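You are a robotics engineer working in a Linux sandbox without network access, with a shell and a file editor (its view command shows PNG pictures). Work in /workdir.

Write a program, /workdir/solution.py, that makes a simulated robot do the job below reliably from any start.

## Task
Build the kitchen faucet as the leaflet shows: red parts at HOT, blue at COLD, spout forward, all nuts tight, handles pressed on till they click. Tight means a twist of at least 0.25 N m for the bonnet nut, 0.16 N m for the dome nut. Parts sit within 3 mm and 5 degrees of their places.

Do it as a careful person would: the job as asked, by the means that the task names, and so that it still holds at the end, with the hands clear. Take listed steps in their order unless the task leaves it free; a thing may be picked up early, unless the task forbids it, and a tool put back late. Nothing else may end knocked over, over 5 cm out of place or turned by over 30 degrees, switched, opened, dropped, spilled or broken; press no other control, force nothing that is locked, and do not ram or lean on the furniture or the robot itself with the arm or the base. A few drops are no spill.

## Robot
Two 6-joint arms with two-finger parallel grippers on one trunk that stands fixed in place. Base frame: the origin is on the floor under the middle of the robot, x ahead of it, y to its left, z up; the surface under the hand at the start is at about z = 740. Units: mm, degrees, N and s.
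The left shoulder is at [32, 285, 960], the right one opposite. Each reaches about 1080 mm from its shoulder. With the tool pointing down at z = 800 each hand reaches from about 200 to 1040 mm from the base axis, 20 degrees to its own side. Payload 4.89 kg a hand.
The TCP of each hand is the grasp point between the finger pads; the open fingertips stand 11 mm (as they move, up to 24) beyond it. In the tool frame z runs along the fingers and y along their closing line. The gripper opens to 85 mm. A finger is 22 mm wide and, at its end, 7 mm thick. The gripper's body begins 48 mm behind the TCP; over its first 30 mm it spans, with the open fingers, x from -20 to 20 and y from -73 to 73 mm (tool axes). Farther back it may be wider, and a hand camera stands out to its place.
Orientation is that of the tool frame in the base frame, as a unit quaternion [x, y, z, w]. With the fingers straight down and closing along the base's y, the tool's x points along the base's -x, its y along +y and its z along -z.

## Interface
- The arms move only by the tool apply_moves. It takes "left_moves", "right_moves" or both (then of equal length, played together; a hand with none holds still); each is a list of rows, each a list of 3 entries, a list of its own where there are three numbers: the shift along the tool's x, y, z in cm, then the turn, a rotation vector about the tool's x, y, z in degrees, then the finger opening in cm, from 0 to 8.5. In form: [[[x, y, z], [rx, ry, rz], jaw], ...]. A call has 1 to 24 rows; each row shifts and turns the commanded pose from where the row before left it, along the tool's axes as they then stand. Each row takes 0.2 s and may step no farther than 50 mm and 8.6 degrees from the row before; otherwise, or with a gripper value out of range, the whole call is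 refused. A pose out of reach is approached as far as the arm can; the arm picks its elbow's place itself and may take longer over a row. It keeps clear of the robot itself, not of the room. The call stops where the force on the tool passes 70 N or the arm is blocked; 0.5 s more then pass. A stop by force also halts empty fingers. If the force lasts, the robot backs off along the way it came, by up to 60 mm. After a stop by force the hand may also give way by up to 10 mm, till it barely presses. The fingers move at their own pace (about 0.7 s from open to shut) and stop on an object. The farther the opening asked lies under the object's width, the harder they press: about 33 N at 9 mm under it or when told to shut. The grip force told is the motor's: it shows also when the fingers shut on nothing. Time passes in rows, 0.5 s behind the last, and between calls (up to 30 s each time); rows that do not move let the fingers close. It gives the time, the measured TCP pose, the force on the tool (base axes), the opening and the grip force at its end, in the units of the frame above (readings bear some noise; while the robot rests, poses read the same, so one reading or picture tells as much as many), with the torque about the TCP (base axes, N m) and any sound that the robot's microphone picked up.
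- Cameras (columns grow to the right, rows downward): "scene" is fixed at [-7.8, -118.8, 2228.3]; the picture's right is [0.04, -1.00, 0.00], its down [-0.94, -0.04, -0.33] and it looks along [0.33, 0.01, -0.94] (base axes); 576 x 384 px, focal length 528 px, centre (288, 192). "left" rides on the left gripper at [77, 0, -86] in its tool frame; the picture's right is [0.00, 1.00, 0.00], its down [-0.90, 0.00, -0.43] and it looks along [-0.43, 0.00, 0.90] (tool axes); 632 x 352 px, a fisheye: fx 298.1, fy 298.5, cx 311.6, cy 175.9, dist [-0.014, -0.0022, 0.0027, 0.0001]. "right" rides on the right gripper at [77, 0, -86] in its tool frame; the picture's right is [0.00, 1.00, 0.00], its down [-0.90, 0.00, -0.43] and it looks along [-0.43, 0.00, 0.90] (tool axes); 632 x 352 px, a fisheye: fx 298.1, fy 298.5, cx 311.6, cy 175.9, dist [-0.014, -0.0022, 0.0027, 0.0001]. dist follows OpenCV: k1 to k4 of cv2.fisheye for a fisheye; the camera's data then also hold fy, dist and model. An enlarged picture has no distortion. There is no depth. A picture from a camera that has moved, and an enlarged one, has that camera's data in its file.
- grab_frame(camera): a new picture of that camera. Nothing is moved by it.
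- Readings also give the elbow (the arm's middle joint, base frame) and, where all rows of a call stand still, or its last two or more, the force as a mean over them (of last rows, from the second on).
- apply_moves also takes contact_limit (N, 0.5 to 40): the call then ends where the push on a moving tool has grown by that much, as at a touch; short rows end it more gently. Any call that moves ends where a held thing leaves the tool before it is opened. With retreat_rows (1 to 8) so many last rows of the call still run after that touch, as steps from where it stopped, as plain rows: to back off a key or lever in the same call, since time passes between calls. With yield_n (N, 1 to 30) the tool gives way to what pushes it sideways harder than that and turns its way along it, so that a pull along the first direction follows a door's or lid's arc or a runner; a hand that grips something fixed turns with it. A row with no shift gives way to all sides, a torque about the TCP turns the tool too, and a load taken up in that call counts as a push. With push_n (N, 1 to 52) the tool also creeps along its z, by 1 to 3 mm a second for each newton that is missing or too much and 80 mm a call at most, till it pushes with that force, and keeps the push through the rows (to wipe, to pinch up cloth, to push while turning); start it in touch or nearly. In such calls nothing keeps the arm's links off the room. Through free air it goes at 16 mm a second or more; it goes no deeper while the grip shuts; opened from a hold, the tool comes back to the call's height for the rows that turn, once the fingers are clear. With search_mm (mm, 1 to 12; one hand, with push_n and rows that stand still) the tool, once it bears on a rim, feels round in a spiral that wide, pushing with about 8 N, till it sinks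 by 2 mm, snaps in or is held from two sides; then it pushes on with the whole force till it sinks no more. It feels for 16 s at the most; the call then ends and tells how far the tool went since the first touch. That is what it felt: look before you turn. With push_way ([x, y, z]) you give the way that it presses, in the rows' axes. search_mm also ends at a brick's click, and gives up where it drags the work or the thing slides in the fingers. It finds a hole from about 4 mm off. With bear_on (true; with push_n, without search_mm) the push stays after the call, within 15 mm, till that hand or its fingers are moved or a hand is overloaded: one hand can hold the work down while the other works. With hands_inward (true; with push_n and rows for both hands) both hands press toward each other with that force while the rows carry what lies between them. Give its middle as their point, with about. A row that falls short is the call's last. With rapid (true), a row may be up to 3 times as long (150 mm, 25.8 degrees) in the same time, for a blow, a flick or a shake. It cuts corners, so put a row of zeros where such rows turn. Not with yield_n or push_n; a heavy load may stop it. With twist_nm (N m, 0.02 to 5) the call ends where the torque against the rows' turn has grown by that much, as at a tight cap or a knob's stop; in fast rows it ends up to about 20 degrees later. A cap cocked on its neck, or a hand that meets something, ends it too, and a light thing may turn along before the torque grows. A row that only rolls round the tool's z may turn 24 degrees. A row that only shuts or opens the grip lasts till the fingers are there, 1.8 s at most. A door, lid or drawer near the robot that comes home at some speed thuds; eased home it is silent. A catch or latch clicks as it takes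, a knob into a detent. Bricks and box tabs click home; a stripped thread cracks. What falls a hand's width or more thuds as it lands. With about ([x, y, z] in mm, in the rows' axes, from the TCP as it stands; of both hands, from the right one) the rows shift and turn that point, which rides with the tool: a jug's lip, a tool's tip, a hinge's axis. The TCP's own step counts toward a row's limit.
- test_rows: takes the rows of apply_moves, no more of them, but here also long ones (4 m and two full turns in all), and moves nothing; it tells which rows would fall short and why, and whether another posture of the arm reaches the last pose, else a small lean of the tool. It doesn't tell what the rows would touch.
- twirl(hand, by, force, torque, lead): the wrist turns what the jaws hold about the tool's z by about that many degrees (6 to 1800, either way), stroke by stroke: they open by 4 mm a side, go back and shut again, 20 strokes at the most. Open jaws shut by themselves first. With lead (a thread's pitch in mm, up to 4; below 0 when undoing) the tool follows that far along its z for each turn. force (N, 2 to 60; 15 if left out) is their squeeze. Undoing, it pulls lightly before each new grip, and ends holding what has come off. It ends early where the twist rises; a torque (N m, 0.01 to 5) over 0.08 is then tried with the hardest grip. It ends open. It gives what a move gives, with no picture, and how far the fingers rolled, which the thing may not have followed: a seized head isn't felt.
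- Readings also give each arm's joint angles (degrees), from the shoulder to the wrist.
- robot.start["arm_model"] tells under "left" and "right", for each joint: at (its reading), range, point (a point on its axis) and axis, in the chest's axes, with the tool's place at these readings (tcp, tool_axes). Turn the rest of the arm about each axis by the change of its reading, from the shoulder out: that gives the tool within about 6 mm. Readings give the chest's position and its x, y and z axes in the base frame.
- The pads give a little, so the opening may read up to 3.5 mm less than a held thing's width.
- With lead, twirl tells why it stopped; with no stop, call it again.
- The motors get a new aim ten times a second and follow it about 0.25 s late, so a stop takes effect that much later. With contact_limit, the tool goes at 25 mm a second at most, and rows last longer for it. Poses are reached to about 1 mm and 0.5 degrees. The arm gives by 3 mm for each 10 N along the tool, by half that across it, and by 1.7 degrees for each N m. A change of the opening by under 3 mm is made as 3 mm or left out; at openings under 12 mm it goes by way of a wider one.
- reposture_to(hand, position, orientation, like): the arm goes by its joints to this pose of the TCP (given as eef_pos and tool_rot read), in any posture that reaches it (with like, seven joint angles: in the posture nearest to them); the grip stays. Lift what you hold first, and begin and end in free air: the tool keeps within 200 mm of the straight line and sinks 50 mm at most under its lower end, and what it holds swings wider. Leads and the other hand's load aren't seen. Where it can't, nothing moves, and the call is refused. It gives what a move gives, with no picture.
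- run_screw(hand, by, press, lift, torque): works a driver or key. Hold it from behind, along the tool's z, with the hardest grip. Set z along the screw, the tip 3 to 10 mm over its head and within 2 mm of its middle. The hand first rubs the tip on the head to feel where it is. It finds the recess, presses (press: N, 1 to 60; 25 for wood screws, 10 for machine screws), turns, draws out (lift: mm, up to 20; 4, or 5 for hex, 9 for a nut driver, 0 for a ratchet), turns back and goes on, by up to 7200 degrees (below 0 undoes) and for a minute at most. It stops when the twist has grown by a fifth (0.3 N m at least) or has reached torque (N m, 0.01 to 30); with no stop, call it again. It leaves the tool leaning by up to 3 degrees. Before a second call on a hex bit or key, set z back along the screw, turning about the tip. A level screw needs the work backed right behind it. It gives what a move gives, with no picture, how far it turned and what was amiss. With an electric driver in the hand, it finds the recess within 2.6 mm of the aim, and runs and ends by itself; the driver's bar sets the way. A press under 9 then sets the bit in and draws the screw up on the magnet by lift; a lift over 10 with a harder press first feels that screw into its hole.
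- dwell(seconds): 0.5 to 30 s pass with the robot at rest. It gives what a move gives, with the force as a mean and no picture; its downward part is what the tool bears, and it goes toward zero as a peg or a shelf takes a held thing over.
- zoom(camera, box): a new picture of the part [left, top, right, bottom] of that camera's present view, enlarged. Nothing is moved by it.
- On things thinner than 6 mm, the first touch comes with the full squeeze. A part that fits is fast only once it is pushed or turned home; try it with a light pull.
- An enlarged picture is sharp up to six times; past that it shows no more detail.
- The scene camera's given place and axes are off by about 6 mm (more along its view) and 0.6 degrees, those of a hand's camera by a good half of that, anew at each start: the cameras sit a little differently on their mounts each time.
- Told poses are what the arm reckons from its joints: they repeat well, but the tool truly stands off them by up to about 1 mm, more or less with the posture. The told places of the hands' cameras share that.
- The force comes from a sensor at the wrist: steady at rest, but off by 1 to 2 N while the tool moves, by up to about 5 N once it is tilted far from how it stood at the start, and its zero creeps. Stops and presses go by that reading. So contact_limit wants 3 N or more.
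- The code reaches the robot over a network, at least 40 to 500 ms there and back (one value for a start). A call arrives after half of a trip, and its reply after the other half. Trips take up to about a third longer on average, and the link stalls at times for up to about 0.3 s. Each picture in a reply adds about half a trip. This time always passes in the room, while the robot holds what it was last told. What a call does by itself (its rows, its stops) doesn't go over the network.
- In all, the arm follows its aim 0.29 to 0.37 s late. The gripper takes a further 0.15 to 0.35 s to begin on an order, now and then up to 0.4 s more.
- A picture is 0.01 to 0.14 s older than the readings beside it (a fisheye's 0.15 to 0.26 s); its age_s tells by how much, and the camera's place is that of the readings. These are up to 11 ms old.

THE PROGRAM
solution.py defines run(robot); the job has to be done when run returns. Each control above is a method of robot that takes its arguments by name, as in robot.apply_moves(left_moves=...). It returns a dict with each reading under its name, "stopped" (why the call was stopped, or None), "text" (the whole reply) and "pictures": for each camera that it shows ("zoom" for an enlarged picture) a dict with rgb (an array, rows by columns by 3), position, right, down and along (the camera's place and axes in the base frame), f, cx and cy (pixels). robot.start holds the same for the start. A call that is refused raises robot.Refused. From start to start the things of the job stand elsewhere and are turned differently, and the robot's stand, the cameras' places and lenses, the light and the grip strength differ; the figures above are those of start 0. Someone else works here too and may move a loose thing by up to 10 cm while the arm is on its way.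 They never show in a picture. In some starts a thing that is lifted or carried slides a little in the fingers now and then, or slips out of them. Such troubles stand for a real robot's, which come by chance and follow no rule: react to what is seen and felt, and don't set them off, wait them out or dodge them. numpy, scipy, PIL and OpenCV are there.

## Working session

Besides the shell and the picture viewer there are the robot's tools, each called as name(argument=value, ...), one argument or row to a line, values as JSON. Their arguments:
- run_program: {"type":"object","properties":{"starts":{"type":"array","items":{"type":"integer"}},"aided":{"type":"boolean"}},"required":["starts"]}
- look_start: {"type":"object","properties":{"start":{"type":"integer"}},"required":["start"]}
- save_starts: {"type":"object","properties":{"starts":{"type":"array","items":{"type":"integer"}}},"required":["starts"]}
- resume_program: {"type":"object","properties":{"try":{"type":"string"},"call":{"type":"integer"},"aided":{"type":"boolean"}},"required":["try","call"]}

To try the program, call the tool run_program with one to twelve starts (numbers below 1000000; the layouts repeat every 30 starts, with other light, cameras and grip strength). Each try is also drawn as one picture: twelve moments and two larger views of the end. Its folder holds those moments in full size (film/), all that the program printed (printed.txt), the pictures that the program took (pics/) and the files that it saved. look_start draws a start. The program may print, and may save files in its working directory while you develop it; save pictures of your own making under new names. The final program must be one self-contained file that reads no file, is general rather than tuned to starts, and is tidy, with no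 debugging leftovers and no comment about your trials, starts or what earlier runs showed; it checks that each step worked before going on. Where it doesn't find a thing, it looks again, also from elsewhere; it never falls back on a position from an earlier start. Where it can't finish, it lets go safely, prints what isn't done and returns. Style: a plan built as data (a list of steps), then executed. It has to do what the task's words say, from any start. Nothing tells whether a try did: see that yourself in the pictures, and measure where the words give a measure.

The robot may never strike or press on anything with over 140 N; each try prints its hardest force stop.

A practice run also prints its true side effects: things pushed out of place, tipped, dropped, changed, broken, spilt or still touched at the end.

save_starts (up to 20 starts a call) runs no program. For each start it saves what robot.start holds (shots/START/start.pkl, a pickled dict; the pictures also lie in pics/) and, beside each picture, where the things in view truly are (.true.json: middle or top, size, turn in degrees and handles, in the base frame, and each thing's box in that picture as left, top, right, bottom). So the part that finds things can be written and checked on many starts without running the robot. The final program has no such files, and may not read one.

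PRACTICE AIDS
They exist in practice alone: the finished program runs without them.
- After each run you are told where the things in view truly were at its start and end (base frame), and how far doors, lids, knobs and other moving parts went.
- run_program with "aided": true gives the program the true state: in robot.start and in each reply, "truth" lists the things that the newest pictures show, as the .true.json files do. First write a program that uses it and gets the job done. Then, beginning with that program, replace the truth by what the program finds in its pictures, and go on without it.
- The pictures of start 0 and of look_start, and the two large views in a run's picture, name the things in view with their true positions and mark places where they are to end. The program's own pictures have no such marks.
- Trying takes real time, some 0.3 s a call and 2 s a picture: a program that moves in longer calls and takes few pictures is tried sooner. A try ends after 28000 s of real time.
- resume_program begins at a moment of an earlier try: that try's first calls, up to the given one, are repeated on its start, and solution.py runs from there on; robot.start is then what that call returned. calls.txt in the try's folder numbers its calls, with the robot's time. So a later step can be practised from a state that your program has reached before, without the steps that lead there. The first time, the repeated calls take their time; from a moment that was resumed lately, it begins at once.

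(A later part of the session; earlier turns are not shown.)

```bash
cd /workdir && cat dev/src/25_parts.py dev/src/28_chart.py dev/src/30_calib.py dev/src/35_room.py
```

```text
# ---------------------------------------------------------------- the parts

WASHER = Shape([(3.9, 0), (9.7, 0), (9.7, 5.9), (3.9, 5.9)], [(3.9, 0), (9.7, 0), (9.7, 5.9), (3.9, 5.9)], spacing=1.2)
CARTRIDGE = Shape(
    [(0, 0), (8.5, 0), (10, 1.5), (10, 14), (13.5, 14), (13.5, 17), (7, 17), (7, 31), (6, 32), (4, 32), (4, 43.5),
     (2.8, 45), (0, 45)],
    [(10, 1.5), (13.5, 14), (13.5, 17), (7, 17), (7, 31), (6, 32), (2.8, 45)], spacing=1.5)
BONNET = Shape([(17, 0), (19.5, 0), (19.5, 14), (18.5, 15), (8, 15), (8, 12), (15.5, 12), (15.5, 1.5)],
               [(19.5, 0), (19.5, 14), (18.5, 15), (8, 15), (8, 12), (17, 0), (15.5, 1.5)])
COVER = Shape([(23, 0), (24.7, 0), (24.7, 31.5), (20.6, 35.5), (7.8, 35.5), (7.8, 33), (21.5, 33), (21.5, 1.5)],
              [(24.7, 0), (24.7, 31.5), (20.6, 35.5), (7.8, 35.5), (23, 0), (21.5, 1.5)])
HANDLE = Shape([(0, 0), (12, 0), (12, 6), (22.5, 6), (22.5, 22), (18, 26), (0, 26)],
               [(22.5, 6), (22.5, 11), (22.5, 17), (22.5, 22), (18, 26), (12, 26), (12, 0), (12, 6)])
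RING = Shape([(11.7, 0), (18, 0), (18, 4), (11.7, 4)], [(11.7, 0), (18, 0), (18, 4), (11.7, 4)])
DOME = Shape([(12, 0), (18, 0), (18, 16), (14, 20.5), (8, 22.3), (0, 23), (0, 12), (10.5, 12), (10.5, 1.5)],
             [(18, 0), (18, 16), (12, 0), (10.5, 1.5)])
SPOUT = Shape([(11.7, 0), (19, 0), (19, 30), (11.7, 30)], [(11.7, 0), (19, 0), (19, 30), (11.7, 30)],
              tube=[(19, 0, 15, 8), (45, 0, 15, 8), (140, 0, 64.6, 8), (158, 0, 63, 8), (165, 0, 56.5, 8),
                    (165, 0, 44, 8), (165, 0, 43.9, 10.5), (165, 0, 31, 10.5)])
VALVE = Shape([(0, 0), (14.8, 0), (14.8, 22.4), (13.5, 24), (11.8, 24), (10.6, 22.6), (10.6, 4), (0, 4)],
              [(14.8, 22.4), (13.5, 24), (11.8, 24), (10.6, 22.6)], spacing=1.5)
POST = Shape([(0, 0), (11, 0), (11, 36.5), (9.4, 37), (9.4, 46), (8, 48), (0, 48)], [(9.4, 46), (8, 48)], spacing=1.2)
STEM = Shape([(0, 26), (7, 26), (7, 31), (6, 32), (4, 32), (4, 43.5), (2.8, 45), (0, 45)],
             [(7, 31), (6, 32), (2.8, 45)], spacing=1.0)


# ---------------------------------------------------------------- the chart of the table

GREEN, GREY, WOOD, BRASS, RED, BLUE, BLACK, SEEN = range(8)


def chroma(rgb):
    """Redness, blueness and lightness on a logarithmic scale."""
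    red, green, blue = np.moveaxis(np.log(rgb + np.float32(6)), -1, 0)
    return np.stack([red - green, blue - green, green], -1)


def colour_classes(view):
    """How far each pixel belongs to each colour, judged against the green table round it."""
    seen = unhidden(view)
    values = chroma(cv2.GaussianBlur(view.rgb, (0, 0), 0.6))
    table = np.median(values[(values[..., 0] < -0.07) & (values[..., 2] > 3.8) & (seen > 0)], axis=0)
    values = values - table
    red, blue, light = np.moveaxis(values, -1, 0)
    for _ in range(2):
        bare = (seen * (red + blue < 0.08) * (np.abs(red - blue) < 0.25) * (light > -1.0)).astype(np.float32)
        nearby = cv2.stackBlur(np.dstack([bare[..., None] * values, bare]), (121, 121))
        red, blue, light = np.moveaxis(values - nearby[..., :3] / (nearby[..., 3:] + 0.02), -1, 0)
    plain = ramp(red - blue, 0.5, 0.36) * ramp(blue, 0.35, 0.25)
    classes = [
        ramp(red + blue, 0.11, 0.06) * plain,
        ramp(red + blue, 0.06, 0.11) * plain * ramp(light, -1.0, -0.7),
        ramp(red - blue, 0.36, 0.5) * ramp(red, 0.9, 0.7) * ramp(blue, -0.7, -0.5),
        ramp(blue, -0.5, -0.8) * ramp(red, 1.1, 0.8),
        ramp(red, 0.65, 0.9),
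        ramp(blue, 0.25, 0.45),
        ramp(red + blue, 0.02, 0.1) * plain * ramp(light, -0.55, -0.9),
        np.ones_like(light)]
    return np.stack(classes, -1).astype(np.float32) * seen[..., None]


def unhidden(view):
    """A mask of the pixels that the gripper leaves free."""
    mask = np.ones(view.rgb.shape[:2], np.uint8)
    for low, high in finger_boxes(view.opening):
        corners = np.array(list(itertools.product(*zip(np.maximum(low - 3, [-99, -99, -70]), high + 3))))
        pixels = view.project(view.tool_place + corners @ view.tool_axes.T)
        cv2.fillConvexPoly(mask, cv2.convexHull(np.clip(pixels, -9000, 9000).astype(np.int32)), 0)
    return mask


def band(inner, outer):
    return lambda x, y: (np.hypot(x, y) >= inner) & (np.hypot(x, y) <= outer)


def patch(middle_x, middle_y, half_x, half_y):
    return lambda x, y: (np.abs(x - middle_x) <= half_x) & (np.abs(y - middle_y) <= half_y)


def frame(half_x, half_y, width):
    outer, inner = patch(0, 0, half_x + width, half_y + width), patch(0, 0, half_x, half_y)
    return lambda x, y: outer(x, y) & ~inner(x, y)


class Chart:
    """The colours of several views, laid onto level planes and fused."""

    def __init__(self, views):
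        self.views = views
        self.classes = [colour_classes(view) for view in views]

    def colours(self, points):
        """Colour classes at points (rows, columns, 3); views from straight above count most."""
        total = np.zeros(points.shape[:2] + (SEEN + 1,), np.float32)
        for view, classes in zip(self.views, self.classes):
            pixels = view.project(points).astype(np.float32)
            weight = np.exp(-np.linalg.norm((points - view.place)[..., :2], axis=-1) / 45).astype(np.float32)
            for first in (0, 4):
                total[..., first:first + 4] += weight[..., None] * cv2.remap(
                    classes[..., first:first + 4], pixels[..., 0], pixels[..., 1], cv2.INTER_LINEAR)
        return total / np.maximum(total[..., SEEN:], 1e-5)

    def search(self, pattern, z, yaws, extent, allowed):
        """The pose of a flat pattern at the height z, first roughly anywhere and then finely."""
        middle, half, step, spin = at([600, 0], z), (500, 720), 6.0, 6.0
        for _ in range(2):
            grid = level_grid(middle, *half, step, z)
            colours = self.colours(grid)
            barred, best = ~allowed(grid), None
            for yaw in np.arange(yaws[0], yaws[1] + 0.1, spin):
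                scores = correlate(colours, pattern, step, extent, yaw) - barred
                if best is None or scores.max() > best.match:
                    best = Pose(grid.reshape(-1, 3)[scores.argmax()], turn(UP * yaw), float(scores.max()))
            yaw = heading(best.axes[:, 0])
            middle, half, step, spin, yaws = best.place, (extent + 14,) * 2, 2.0, 1.0, (yaw - 5, yaw + 5)
        return best


def correlate(colours, pattern, step, extent, yaw=0.0):
    """Scores a pattern, a list of (region, {colour: weight}), at every point of a grid."""
    half = step * np.ceil(extent / step)
    x, y, _ = np.moveaxis(level_grid([0, 0], half, half, step, 0.0, -yaw), -1, 0)
    kernels = {}
    for region, weights in pattern:
        inside = region(x, y).astype(np.float32)
        for colour, weight in weights.items():
            kernels[colour] = kernels.get(colour, 0) + inside * (weight / max(float(inside.sum()), 1.0))
    return sum(cv2.filter2D(colours[..., colour], -1, kernel, borderType=cv2.BORDER_CONSTANT)
               for colour, kernel in kernels.items())


# ---------------------------------------------------------------- camera calibration

BLOCK_TOP = TABLE + 36.0
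WORDS = {"HOT": np.float32([1.0, -1.3, 0.3]), "COLD": np.float32([-1.0, 0.0, 1.0])}


def letters(view, word, place, yaw):
    """Pixels of the middles of a word's letters in reading order, or None."""
    step = 0.2
    grid = level_grid(place, 22, 52, step, BLOCK_TOP, yaw)
    patch = sample(view.rgb, view.project(grid)).astype(np.float32)
    patch /= np.percentile(patch, 70, axis=(0, 1))
    ink = cv2.GaussianBlur(patch @ WORDS[word], (0, 0), 1.0)
    ink -= np.median(ink)
    inked = (ink > 0.5 * cv2.dilate(ink, np.ones((17, 17)))) & (ink > 0.35 * np.percentile(ink, 97.5))
    count, labels, stats, middles = cv2.connectedComponentsWithStats(inked.astype(np.uint8))
    found = [k for k in range(1, count) if 25 < stats[k, cv2.CC_STAT_AREA] * step ** 2 < 200
             and 10 < stats[k, cv2.CC_STAT_HEIGHT] * step < 25]
    if len(found) != len(word):
        return None
    found.sort(key=lambda k: -middles[k, 0])
    return view.project(np.array([grid[labels == k].mean(0) for k in found]))


def solve_mount(sightings):
    """The camera's mount that makes the sightings (view, word, pixels) of the letters agree."""
    def errors(mount):
        for view, _, _ in sightings:
            view.mount_at(mount)
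        places = [(word, view.on_level(pixels, BLOCK_TOP)[:, :2]) for view, word, pixels in sightings]
        return [(place - np.mean([p for w, p in places if w == word], 0)).ravel() for word, place in places]

    def misfit(mount):
        return np.concatenate(errors(mount) + [mount * [0.02, 0.02, 0.01, 0.2, 0.2, 0.2]])

    while len(sightings) >= 6:
        mount = least_squares(misfit, least_squares(misfit, np.zeros(6)).x, loss="soft_l1", f_scale=0.2).x
        spreads = [np.sqrt(np.mean(error ** 2)) for error in errors(mount)]
        if max(spreads) < 0.5:
            return mount
        sightings = [sighting for sighting, spread in zip(sightings, spreads) if spread < max(spreads)]
    raise Setback("the letters on the body are not seen well enough")


# ---------------------------------------------------------------- what stands where

@dataclass(frozen=True, eq=False)
class Part:
    """A kind of part.

    wall: width, lowest and highest level of the wall that is gripped.
    bite: the fingertips' level in a straight grip.
    pattern: its colours from above, at the given level.
    """
    name: str
    shape: Shape
    count: int
    wall: tuple
    bite: float
    level: float
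    pattern: list
    reversible: bool = False


def coloured_parts(word, colour):
    return (Part(word + " handle", HANDLE, 1, (45.0, 6, 22), 8.0, 26,
                 [(band(0, 10), {colour: 1.0}), (band(15, 21), {GREY: 0.2, GREEN: -0.5, BRASS: -1.5})]),
            Part(word + " cartridge", CARTRIDGE, 1, (14.0, 17, 31), 20.0, 26,
                 [(band(0, 7), {colour: 1.1}), (band(0, 14), {BRASS: 0.6, GREY: -0.6}), (band(19, 24), {BRASS: -1.0})]))


HOT_HANDLE, HOT_CARTRIDGE = coloured_parts("hot", RED)
COLD_HANDLE, COLD_CARTRIDGE = coloured_parts("cold", BLUE)
BONNET_NUT = Part("bonnet nut", BONNET, 2, (39.0, 0, 14), 4.0, 16,
                  [(band(10, 18), {BRASS: 1.0}), (band(0, 6), {RED: -0.5, BLUE: -0.5}), (band(24, 28), {BRASS: -1.0})])
VALVE_COVER = Part("valve cover", COVER, 2, (49.4, 0, 31), 15.0, 34,
                   [(band(10, 17), {GREY: 0.4, BLACK: 0.3}), (band(19, 24), {GREY: 0.5, BLACK: 0.4}),
                    (band(0, 6), {BLACK: 0.2}), (band(33, 39), {GREEN: 0.8, WOOD: 0.8}), (band(0, 9), {SEEN: -0.8})])
DOME_NUT = Part("dome nut", DOME, 1, (36.0, 0, 16), 4.0, 16,
                [(band(0, 8), {GREY: 0.5, BLACK: 0.3}), (band(9, 16), {GREY: 0.5, BLACK: 0.3}),
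                 (band(21, 27), {GREY: -1.0})])
SLIP_RING = Part("slip ring", RING, 2, (36.0, 0, 4), 0.4, 6,
                 [(band(12.5, 17), {GREY: 1.0}), (band(0, 8), {GREY: -0.7}), (band(21, 26), {GREY: -0.7})], True)
SEAT_WASHER = Part("seat washer", WASHER, 2, (19.4, 0, 6), 3.0, 6,
                   [(band(0, 8), {BLACK: 1.1, GREY: 0.6}), (band(13, 18), {BLACK: -1.0, GREY: -1.0})], True)
SWING_SPOUT = Part("swing spout", SPOUT, 1, (17.9, 0, 0), 0.0, 45,
                   [(patch(0, 0, 80, 10), {GREY: 1.3}), (patch(0, 28, 80, 6), {GREY: -1.3}),
                    (patch(0, -28, 80, 6), {GREY: -1.3})])
TURNED_PARTS = (HOT_HANDLE, COLD_HANDLE, HOT_CARTRIDGE, COLD_CARTRIDGE, BONNET_NUT, SLIP_RING, VALVE_COVER, DOME_NUT,
                SEAT_WASHER)

BODY_PATTERN = [(patch(0, 0, 73, 158), {GREEN: -1.0, WOOD: -1.0}), (frame(60, 145, 13), {GREY: 0.5}),
                (frame(77, 162, 12), {GREEN: 0.5}), (patch(-51, 99, 8, 26), {RED: 0.5}),
                (patch(-51, -99, 8, 26), {BLUE: 0.5})]
BOARD_PATTERN = [(frame(26, 122, 8), {WOOD: 0.5}), (patch(0, 0, 34, 130), {WOOD: 0.5, GREEN: -1.0}),
                 (frame(34, 130, 8), {WOOD: -0.8})]
REST_PATTERN = [(frame(100, 22, 8), {WOOD: 0.5}), (patch(0, 0, 108, 30), {WOOD: 0.5, GREEN: -1.0}),
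                (frame(108, 30, 8), {WOOD: -0.8})]
LEAFLET_PATTERN = [(patch(12, 0, 12, 210), {GREY: 0.5, GREEN: -0.5}), (patch(-8, 0, 8, 210), {GREEN: 0.3, GREY: -0.3}),
                   (patch(12, 220, 12, 10), {GREEN: 0.2}), (patch(12, -220, 12, 10), {GREEN: 0.2})]

SEATS = {"HOT": 100.0, "POST": 0.0, "COLD": -100.0}
DECK = TABLE + 50.0
BLOCKS = {"body": [(0, 0, 75, 160, 36), (0, 0, 30, 130, 50)],
          "board": [(0, 0, 34, 130, 6), (0, 0, 9.5, 130, 15)],
          "rest": [(0, 0, 108, 30, 12), (-87.5, 0, 15, 16, 46), (77.5, 0, 10.5, 10.5, 35)],
          "leaflet": [(97, 0, 97 - 12 * k, 210, 33 * (k + 1)) for k in range(8)]}


@dataclass(eq=False)
class Thing:
    """Something loose where it was seen; part is None where it is not known which."""
    part: Part
    pose: Pose
    shape: Shape = None

    def __post_init__(self):
        self.shape = self.shape or self.part.shape

    @property
    def middle(self):
        return self.pose.apply(self.shape.middle)


@dataclass(frozen=True)
class Fitting:
    """A part on its seat.

    guide: the shape that it is aimed at, and the level of that shape's foot.
    release, home: the levels of its foot when it is let go and when it is finished.
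    """
    part: Part
    seat: str
    guide: tuple
    release: float
    home: float


def disc(radius):
    return cv2.getStructuringElement(cv2.MORPH_ELLIPSE, (2 * radius + 1, 2 * radius + 1))


class Terrain:
    """A height map of the table top with a grain of 1 mm."""
    CORNER = np.array([0.0, -900.0])

    def __init__(self, heights=TABLE):
        self.heights = np.array(np.broadcast_to(heights, (1300, 1800)), np.float32)

    def cells(self, points):
        cells = np.clip(points[..., :2] - self.CORNER + 0.5, 0, np.array(self.heights.shape) - 1).astype(int)
        return cells[..., 0], cells[..., 1]

    def under(self, points):
        return self.heights[self.cells(np.asarray(points, float))]

    def add(self, points):
        np.maximum.at(self.heights, self.cells(points), points[..., 2].astype(np.float32))

    def widened(self, margin):
        return Terrain(cv2.dilate(self.heights, disc(margin) if margin < 10 else np.ones((2 * margin + 1,) * 2)))


class Room:
    """The furniture, the loose things and the fittings that are mounted."""

    def __init__(self):
        self.furniture, self.seats, self.loose, self.mounted = {}, {}, [], []
        self.ground, self.inset = Terrain(TABLE + 280), Terrain()

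    def on_seat(self, name, level):
        """The pose of something on a seat, with its x forward."""
        return Pose(at(self.seats[name], level), turn(UP * (heading(self.seats["HOT"] - self.seats["COLD"]) + 90)))

    def fixtures(self):
        bare = [Thing(None, self.on_seat(name, DECK), POST if name == "POST" else VALVE) for name in self.seats]
        return bare + [Thing(fitting.part, self.on_seat(fitting.seat, fitting.home)) for fitting in self.mounted]

    def terrain(self, aside=None):
        terrain = Terrain(self.ground.heights)
        for thing in self.fixtures() + self.loose:
            if thing is not aside:
                terrain.add(thing.pose.apply(thing.shape.surface(0.7)))
        return terrain

    def top_of(self, seat):
        return max(thing.pose.place[2] + thing.shape.height for thing in self.fixtures()
                   if gap(thing.pose.place, self.seats[seat]) < 1)

    def free_spots(self, near):
        """Bare places on the table, and a map of the distance from all that stands on it or is to."""
        terrain = self.terrain()
        terrain.add(self.on_seat("POST", DECK).apply(SPOUT.surface(3.0)))
        bare = (terrain.heights < TABLE + 1) & (self.inset.heights > 0)
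        clearance = Terrain(cv2.distanceTransform(bare.astype(np.uint8), cv2.DIST_L2, 5))
        spots = level_grid(near, 600, 700, 20.0, TABLE).reshape(-1, 3)
        return spots[clearance.under(spots) > 35], clearance

    def clear_of(self, name, points, margin):
        if name not in self.furniture:
            return np.ones(points.shape[:-1], bool)
        x, y, _ = np.moveaxis(self.furniture[name].local(points), -1, 0)
        middle_x, middle_y, half_x, half_y, _ = BLOCKS[name][0]
        return ~patch(middle_x, middle_y, half_x + margin, half_y + margin)(x, y)

    def read_furniture(self, chart):
        def find(name, pattern, z, yaws, extent, allowed):
            pose = chart.search(pattern, z, yaws, extent, allowed)
            if pose.match > 0.45:
                self.furniture[name] = pose
            elif name == "body":
                raise Setback("the faucet body is not seen")

        find("body", BODY_PATTERN, BLOCK_TOP, (-60, 60), 196, lambda grid: grid[..., 0] > 250)
        self.seats = {name: self.furniture["body"].apply([0.0, y, 0.0]) for name, y in SEATS.items()}
        find("board", BOARD_PATTERN, TABLE + 7, (-90, 84), 146, lambda grid: self.clear_of("body", grid, 20))
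        find("rest", REST_PATTERN, TABLE + 12, (-90, 84), 124, lambda grid: self.clear_of("board", grid, 20))
        find("leaflet", LEAFLET_PATTERN, TABLE, (-48, 48), 232, lambda grid: grid[..., 0] > self.seats["POST"][0])
        self.ground = Terrain()
        for name, pose in self.furniture.items():
            for x, y, half_x, half_y, height in BLOCKS[name]:
                self.ground.add(level_grid(pose.apply([x, y, 0]), half_x, half_y, 0.7, TABLE + height,
                                           heading(pose.axes[:, 0])))
        grid = level_grid([649, 0], 648, 898, 4.0, TABLE + 10)
        colours = chart.colours(grid)
        bulky = (cv2.blur(colours[..., GREEN] + colours[..., WOOD], (5, 5)) < 0.5) & self.clear_of("body", grid, 16)
        bulky = ndimage.binary_opening(bulky, disc(8), border_value=1) | ~self.clear_of("leaflet", grid, 0)
        regions, _ = ndimage.label(~bulky)
        table = ndimage.binary_opening(regions == np.bincount(regions[~bulky]).argmax(), disc(6))
        inset = 4.0 * ndimage.distance_transform_edt(table & (grid[..., 0] < self.seats["POST"][0] + 330))
        self.inset = Terrain(cv2.resize(inset, self.ground.heights.shape[::-1]))

    def missing(self, part):
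        return part.count - sum(fitting.part is part for fitting in self.mounted)

    def read_parts(self, chart):
        """Finds the parts that are still loose, and whatever else lies about."""
        grid = level_grid([600, 0], 480, 700, 2.0, TABLE)
        free = self.inset.under(grid) > 8
        grid[..., 2] = np.minimum(cv2.medianBlur(self.ground.under(grid), 5), DECK)
        grid[..., 2][~self.clear_of("board", grid, 4)] = TABLE + 12
        self.loose = []

        def strike(thing, margin=7.0):
            for point in thing.pose.apply(thing.shape.skeleton):
                free[gap(grid, point) < thing.shape.radius + margin] = False

        def note(thing):
            self.loose.append(thing)
            strike(thing)

        for fixture in self.fixtures():
            strike(fixture, 17.0)
        if self.missing(SWING_SPOUT) and (pose := self.find_spout(chart)).match > 0.4:
            note(Thing(SWING_SPOUT, pose))
        layers = {level: chart.colours(grid + UP * level) for level in {part.level for part in TURNED_PARTS}}
        for part in TURNED_PARTS:
            scores = correlate(layers[part.level], part.pattern, 2.0, 40)
            for _ in range(self.missing(part)):
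                best = np.unravel_index(np.argmax(scores * free), scores.shape)
                if scores[best] * free[best] > 0.45:
                    note(Thing(part, self.standing_at(grid[best], float(scores[best]))))
        for thing in self.loose:
            strike(thing, 12.0)
        colours = layers[6]
        coloured = colours[..., [BRASS, RED, BLUE]].sum(-1) + colours[..., BLACK] * (grid[..., 2] < DECK)
        odd = np.where(self.clear_of("body", grid, 16), colours[..., SEEN] - colours[..., GREEN] - colours[..., WOOD],
                       coloured * ~self.clear_of("body", grid, -4))
        blobs, count = ndimage.label(ndimage.binary_opening((odd > 0.7) & free, np.ones((3, 3))))
        for blob in (grid[blobs == k + 1] for k in range(count)):
            if 35 < len(blob) < 1000 and self.inset.under(blob).min() > 14:
                note(Thing(None, self.standing_at(blob.mean(0)), WASHER if len(blob) < 120 else BONNET))

    def standing_at(self, place, match=0.0):
        return Pose(at(place, np.percentile(self.ground.under(level_grid(place, 8, 8, 2.0, TABLE)), 70)), match=match)

    def find_spout(self, chart):
        """The spout's pose that lays its middle line on metal in all views."""
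        bar = chart.search(SWING_SPOUT.pattern, TABLE + 40, (-90, 84), 90,
                           lambda grid: self.clear_of("body", grid, 8) & (self.inset.under(grid) > 25))
        near = sorted(zip(chart.views, chart.classes), key=lambda pair: gap(pair[0].place, bar.place))[:5]
        metals = [classes[..., GREY] + 0.5 * (classes[..., BLACK] + 1 - classes[..., SEEN]) for _, classes in near]
        angles = np.radians(np.arange(0, 360, 45))
        rim = [[15.5 * np.cos(angle), 15.5 * np.sin(angle), z] for angle in angles for z in (4, 26)]
        points = np.vstack([SPOUT.skeleton[1:], rim])

        def fit(pose, sigma):
            blurred = [cv2.GaussianBlur(metal, (0, 0), sigma) for metal in metals]

            def moved(twist):
                return pose.moved(twist * [1, 1, 1, 0.02, 0.01, 0.01])

            def misfit(twist):
                placed = moved(twist).apply(points)
                return np.concatenate([1 - ndimage.map_coordinates(image, view.project(placed).T[::-1], order=1, cval=0.5)
                                       for (view, _), image in zip(near, blurred)])

            result = least_squares(misfit, np.zeros(6), max_nfev=30)
            return Pose(moved(result.x).place, moved(result.x).axes, 1 - float(result.fun.mean()))

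        fits = []
        for yaw, roll in itertools.product((0, 180), (-80, 0, 80)):
            axes = bar.axes @ turn(UP * yaw) @ turn([roll, 0, 0]) @ turn([0, 12, 0])
            pose = Pose(at(bar.place, TABLE + (35 if roll == 0 else 20)) - axes @ [75, 0, 36], axes)
            for sigma in (7.0, 3.5, 1.5):
                pose = fit(pose, sigma)
            fits.append(pose)
        return max(fits, key=lambda pose: pose.match)
```

```bash
cd /workdir && cat dev/src/40_motion.py dev/src/45_grips.py dev/src/60_plan.py
```

```text
# ---------------------------------------------------------------- moving about

PARKING = np.array([380.0, 520.0, 1080.0])
FLIGHT_LEVEL = TABLE + 120.0
CARRY_LEVEL = TABLE + 52.0


@functools.cache
def gripper_points(*openings):
    """Points all through the gripper at these openings, its camera and its flange, in the tool's axes."""
    boxes = [box for opening in openings for box in finger_boxes(opening)[:-1]]
    boxes += [finger_boxes(85.0)[-1], ([55, -28, -125], [100, 28, -72]), ([-42, -42, -200], [42, 42, -110])]
    points = []
    for low, high in boxes:
        step = 3.5 if high[2] > 0 else 12.0
        ticks = [np.linspace(a, b, int((b - a) / step) + 2) for a, b in zip(low, high)]
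        points.append(np.stack(np.meshgrid(*ticks), -1).reshape(-1, 3))
    return np.vstack(points)


def arm_points(hand, pose, openings):
    """Points of the gripper and of the forearm's underside, with the tool at a pose."""
    plane = turn(UP * hand.wrist(pose.place, pose.axes)[2])
    forearm = level_grid(plane @ [-150, 60 * hand.side, 0], 200, 110, 20.0, -58.0, heading(plane[:, 0]))
    return np.vstack([pose.apply(gripper_points(*openings)), pose.apply(-242 * UP) + forearm.reshape(-1, 3)])


@dataclass
class Option:
    """A pose for a tool, the fingers' openings there, and the last straight stretch that leads to it."""
    cost: float
    hand: Hand
    pose: Pose
    openings: tuple
    runup: np.ndarray = field(default_factory=lambda: np.zeros(3))

    @property
    def start(self):
        return Pose(self.pose.place - self.runup, self.pose.axes)

    def like(self, other):
        return (self.hand is other.hand and np.linalg.norm(self.pose.place - other.pose.place) < 15
                and np.linalg.norm(turn_of(self.pose.axes.T @ other.pose.axes)) < 9)


def cheapest(options, *extras):
    """Options in the order of their whole cost; the extra costs are worked out only where they matter."""
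    heap = sorted((option.cost, k, 0) for k, option in enumerate(options))
    while heap:
        cost, k, stage = heapq.heappop(heap)
        if stage == len(extras):
            yield options[k]
        elif (extra := extras[stage](options[k])) < 40:
            heapq.heappush(heap, (cost + extra, k, stage + 1))


class Pilot:
    """Takes the hands about, clear of each other and of all that the room holds."""

    def __init__(self, room, hands):
        self.room, self.hands = room, hands

    def approach(self, options, aside=None):
        """Goes to the start of the best option that is clear and within reach, and gives that option or None."""
        terrain = self.room.terrain(aside)
        layers = [(terrain.widened(margin), weight, clear) for margin, weight, clear in
                  ((1, 500.0, 1.0), (4, 7.0, -1.5), (9, 2.0, -1.5))]

        def effort(option):
            hand, goal = option.hand, option.pose
            spin = abs(hand.twist(goal.place, goal.axes) - hand.twist(hand.place, hand.axes))
            return (max(hand.strain(pose.place, pose.axes) for pose in (option.start, goal)) + spin / 150
                    + gap(goal.place, hand.place) / 500 + gap(goal.place, hand.base) / 500)

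        def risk(option):
            points = arm_points(option.hand, option.pose, option.openings)
            points = np.vstack([points - share * option.runup for share in (0.0, 0.3, 1.0)])
            return sum(weight * ramp(np.max(layer.under(points) - points[:, 2]), clear, clear + 4)
                       for layer, weight, clear in layers)

        refused = []
        for option in cheapest(options, effort, risk):
            if any(option.like(other) for other in refused):
                continue
            hand = option.hand
            self.make_way(hand)
            route = self.route(hand, option.start, option.openings[0])
            if hand.reaches(route + [option.pose]):
                if not hand.load:
                    hand.jaw = option.openings[0]
                hand.follow(route)
                return option
            refused.append(option)
            if len(refused) == 30:
                break
        return None

    def make_way(self, hand):
        for other in self.hands:
            if other is not hand:
                self.park(other)

    def park(self, hand):
        goal = Pose(PARKING * [1, hand.side, 1], tool())
        if np.linalg.norm(hand.place - goal.place) > 10:
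            hand.follow(self.route(hand, goal, hand.jaw))

    def route(self, hand, goal, opening):
        """Poses that lead up, across at a safe height and down to a goal; round the leaflet if that is shorter."""
        terrain = self.room.terrain().widened(16)
        routes = [self.crossing(hand, [], goal, opening, terrain)]
        top = max(pose.place[2] for pose in routes[0])
        if "leaflet" in self.room.furniture and top > max(hand.place[2], goal.place[2], TABLE + 220) + 1:
            left, right, front = self.room.furniture["leaflet"].apply([[-110, 330, 0], [-110, -330, 0], [-250, 0, 0]])
            routes += [self.crossing(hand, vias, goal, opening, terrain)
                       for vias in ([left], [right], [front], [left, right], [right, left])]
        route = min(routes, key=lambda poses: np.abs(np.diff([pose.place for pose in poses], axis=0) * [1, 1, 3]).sum())
        rise = [Pose(place, hand.axes) for place in subdivided(np.array([hand.place, route[1].place]), 18.0)]
        sink = [Pose(place, goal.axes) for place in subdivided(np.array([route[-2].place, goal.place]), 18.0)]
        return (rise[1:] + rise[-1:] if len(rise) > 2 else []) + route[2:-1] + (sink if len(sink) > 2 else [goal])

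    @staticmethod
    def crossing(hand, vias, goal, opening, terrain):
        """The hand's pose, poses along a line through the vias that keep over the terrain, and the goal."""
        start = hand.pose
        line = np.array([start.place, *vias, goal.place])
        lengths = np.concatenate([[0], np.cumsum(gap(line[1:], line[:-1]) + 1e-3)])
        spin = abs(hand.twist(goal.place, goal.axes) - hand.twist(start.place, start.axes))
        shares = np.linspace(0, 1, int(max(lengths[-1] / 30, (spin + angle_between(start.axis, goal.axis)) / 7)) + 2)
        places = np.stack([np.interp(shares * lengths[-1], lengths, line[:, k]) for k in range(3)], -1)
        places[:, 2] = np.interp(shares, [0, 1], line[[0, -1], 2])
        least = np.minimum(np.interp(shares, [0, 1], gap(line[[0, -1]], hand.base)), 320)
        outward = (places - hand.base) * [1, 1, 0]
        places += unit(outward) * np.maximum(least - gap(places, hand.base), 0)[:, None]
        poses = [Pose(*pair) for pair in zip(places, hand.between(start, goal, places, shares))]
        levels = []
        for pose in poses:
            points = arm_points(hand, pose, (float(round(hand.opening)), opening))
            if hand.load:
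                points = np.vstack([points, pose.carrying(hand.held).apply(hand.load.shape.surface(5.0))])
            rise = np.max(np.maximum(terrain.under(points) + 14, CARRY_LEVEL) - points[:, 2])
            levels.append(max(pose.place[2] + rise, 0.0 if hand.load else FLIGHT_LEVEL))
        levels = np.maximum(places[:, 2], ndimage.grey_dilation(levels, structure=-12.0 * np.maximum(
            np.abs(np.arange(-12, 13)) - 1, 0), mode="nearest"))
        return [start] + [Pose(at(pose.place, level), pose.axes) for pose, level in zip(poses, levels)] + [goal]


# ---------------------------------------------------------------- ways to grip and to lie

TUBE_POINT = np.array([60.0, 0.0, 22.8])
TUBE_WAY = unit(SPOUT.tube[2, :3] - SPOUT.tube[1, :3])
SPOUT_STANCE = turn([0.0, -11.0, 0.0]) @ UP


def gripping_at(point, axes, width, across=0.0, depth=0.0):
    """The tool pose that has a point between the pads, a depth behind the fingertips."""
    return Pose(point - axes @ [across, 0.0, tip_length(width) - depth], axes)


def straight_grip(part):
    """The tool's pose in a part's axes in which it is mounted."""
    if part is SWING_SPOUT:
        return gripping_at(TUBE_POINT, tool(), part.wall[0], depth=8.0)
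    return gripping_at(UP * part.bite, tool(), part.wall[0])


@functools.cache
def grips(part):
    """Tool poses in a part's axes that hold it well, each with a cost that grows with its slant."""
    width, low, high = part.wall
    if part is SWING_SPOUT:
        ways = [(turn(TUBE_WAY * roll) @ tool(spin, lean), depth, abs(roll) / 6 + abs(lean) / 10 + (8 - depth) / 3)
                for roll, spin, lean, depth in itertools.product(range(-170, 181, 10), (0, 180), (0, -15, 15, -30, 30),
                                                                 (8, 5, 3))]
        return [(cost, gripping_at(TUBE_POINT, axes, width, depth=depth)) for axes, depth, cost in ways]
    wall = np.linspace(low, high, 25)[:, None] * UP
    fingers = gripper_points(width + 1.0)
    found = []
    for lean, across, higher in itertools.product(range(-170, 181, 10), (0, -4, 4, -8, 8), (0, 1.5, 3, 5, 8)):
        grip = gripping_at(wall[12], tool(0, lean), width, across, wall[12, 2] - part.bite - higher)
        x, _, z = grip.local(wall).T
        held = np.mean((np.abs(x) < 10) & (z < tip_length(width)))
        if held * (high - low) > 2 and not part.shape.contains(grip.apply(fingers)).any():
            found.append((abs(lean) / 8 + abs(across) / 8 + higher / 4 + 3 * (1 - held), grip))
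    least = min(cost for cost, _ in found)
    return [(cost - least, Pose(turn(UP * spin) @ grip.place, turn(UP * spin) @ grip.axes))
            for cost, grip in found for spin in range(0, 360, 15)]


def is_straight(part, grip):
    """Whether a part that is gripped so can be mounted."""
    forward = part is not SWING_SPOUT or grip.axes[0, 0] < 0
    return forward and angle_between(grip.axis, -UP) < (16 if part is SWING_SPOUT else 11)


def lying(shape, axes, spot):
    """The pose in which a shape with these axes rests on a spot."""
    return Pose(spot - at(axes @ shape.middle, (shape.surface(3.0) @ axes[2]).min()), axes)


def fit_pose(shape, pose, views):
    """A part's pose in close views, from one that is roughly right."""
    if shape is SPOUT:
        guesses = [Pose(pose.apply(SPOUT.middle - turn([roll, 0, 0]) @ SPOUT.middle), pose.axes @ turn([roll, 0, 0]))
                   for roll in (0, -15, 15, -30, 30)]
        fits = [refine(shape, slide(shape, guess, views, 10, 8), views, FREE, (4, 3, 2, 1.2, 0.8, 0.5)) for guess in guesses]
        return max(fits, key=lambda fit: fit.match)
    return squared(shape, refine(shape, slide(shape, pose, views, 8, 4), views, FREE), views)


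def squared(shape, pose, views):
    """A turned part's pose, made upright if it nearly is."""
    return refine(shape, Pose(pose.place), views, SHIFT) if pose.tilt < 3 else pose


def fit_swing(pose, views):
    """The pose of the spout on its post, however it is swung."""
    guesses = [slide(SPOUT, Pose(pose.place, turn(UP * yaw) @ pose.axes), views, 1.6) for yaw in np.arange(-45, 46, 0.75)]
    return refine(SPOUT, max(guesses, key=lambda guess: guess.match), views, FREE, (2, 1.2, 0.8, 0.5))


def is_sure(part, pose):
    return pose.match > (0.25 if part is SWING_SPOUT else 0.55)


def holds_washer(valve, views):
    """Whether a valve's bore is dark, and its rim bright all round."""
    angles = np.radians(np.arange(0, 360, 15))
    circles = valve.apply([[[r * np.cos(a), r * np.sin(a), VALVE.height] for a in angles] for r in (4, 6, 8, 12.6)])
    reds = [sample(view.rgb, view.project(circles))[..., 0] for view in views]
    return all(np.median(red[:3]) < 0.35 * np.percentile(red[3], 15) for red in reds)


def search_pose(part, spot, views, ground):
    """The pose of a turned part that lies or leans in any way near a spot."""
    shape, guesses = part.shape, []
    for axis in directions(130):
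        if axis[2] > -0.1 or not part.reversible:
            pose = lying(shape, swing(UP, axis), spot)
            guesses.append(slide(shape, pose, views, 12, 0, ground))
    guesses.sort(key=lambda guess: -guess.match)
    fits = [refine(shape, slide(shape, guess, views, 4, 6), views, FREE, (2, 1.5, 1.2, 0.8, 0.5, 0.35))
            for guess in guesses[:10]]
    pose = max(fits, key=lambda fit: fit.match)
    if part.reversible and pose.tilt > 90:
        pose = pose.carrying(Pose(UP * shape.height, DOWNWARD, pose.match))
    return squared(shape, pose, views)


# ---------------------------------------------------------------- the plan

BONNET_TORQUE, DOME_TORQUE = 0.38, 0.26
ATTEMPTS = 6

VALVES = ("HOT", "COLD")
WASHERS = [Fitting(SEAT_WASHER, seat, (VALVE, DECK), 811.3, 794.0) for seat in VALVES]
CARTRIDGES = [Fitting(part, seat, (VALVE, DECK), 800.0, 800.0)
              for part, seat in zip((HOT_CARTRIDGE, COLD_CARTRIDGE), VALVES)]
BONNETS = [Fitting(BONNET_NUT, seat, (CARTRIDGE, 800.0), 810.0, 804.7) for seat in VALVES]
COVERS = [Fitting(VALVE_COVER, seat, (BONNET, 804.7), 790.0, 790.0) for seat in VALVES]
HANDLES = [Fitting(part, seat, (STEM, 800.0), 833.4, 832.0) for part, seat in zip((HOT_HANDLE, COLD_HANDLE), VALVES)]
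LOWER_RING = Fitting(SLIP_RING, "POST", (POST, DECK), 791.0, 790.0)
SPOUT_ON_POST = Fitting(SWING_SPOUT, "POST", (POST, DECK), 794.0, 794.0)
UPPER_RING = Fitting(SLIP_RING, "POST", (POST, DECK), 825.0, 824.0)
DOME_ON_POST = Fitting(DOME_NUT, "POST", (POST, DECK), 833.3, 828.5)


def named(fitting):
    return f"the {fitting.part.name} at {fitting.seat}"


def mounting(fitting):
    return f"mount {named(fitting)}", Job.mount, fitting


PLAN = [
    ("look over the table", Job.survey),
    ("calibrate the left camera", Job.calibrate, 0),
    ("calibrate the right camera", Job.calibrate, 1),
    ("chart the table", Job.read_overview),
    *map(mounting, WASHERS + CARTRIDGES),
    *[step for nut in BONNETS for step in (mounting(nut), (f"tighten {named(nut)}", Job.tighten, nut, BONNET_TORQUE))],
    *map(mounting, COVERS),
    *[step for handle in HANDLES for step in (mounting(handle), (f"press {named(handle)}", Job.press, handle))],
    mounting(LOWER_RING),
    ("clear the way for the spout", Job.clear_way, SPOUT_ON_POST),
    *map(mounting, (SPOUT_ON_POST, UPPER_RING, DOME_ON_POST)),
    (f"tighten {named(DOME_ON_POST)}", Job.tighten, DOME_ON_POST, DOME_TORQUE),
    ("aim the spout forward", Job.aim, SPOUT_ON_POST, DOME_ON_POST, DOME_TORQUE),
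]


def carry_out(job, title, action, *arguments):
    """Tries a step; after a setback it frees the hands, looks over the table and tries again."""
    for count in range(ATTEMPTS):
        job.retrying = count > 0
        try:
            if job.retrying:
                job.free_hands()
                job.survey()
            action(job, *arguments)
            return True
        except (Setback, job.robot.Refused) as setback:
            print(f"{title}: {setback}")
    return False


def run(robot):
    job = Job(robot)
    left_over = list(itertools.dropwhile(lambda step: carry_out(job, *step), PLAN))
    with contextlib.suppress(Setback, robot.Refused):
        job.free_hands()
    print("Not done: " + "; ".join(step[0] for step in left_over) if left_over else "The faucet is built.")
```

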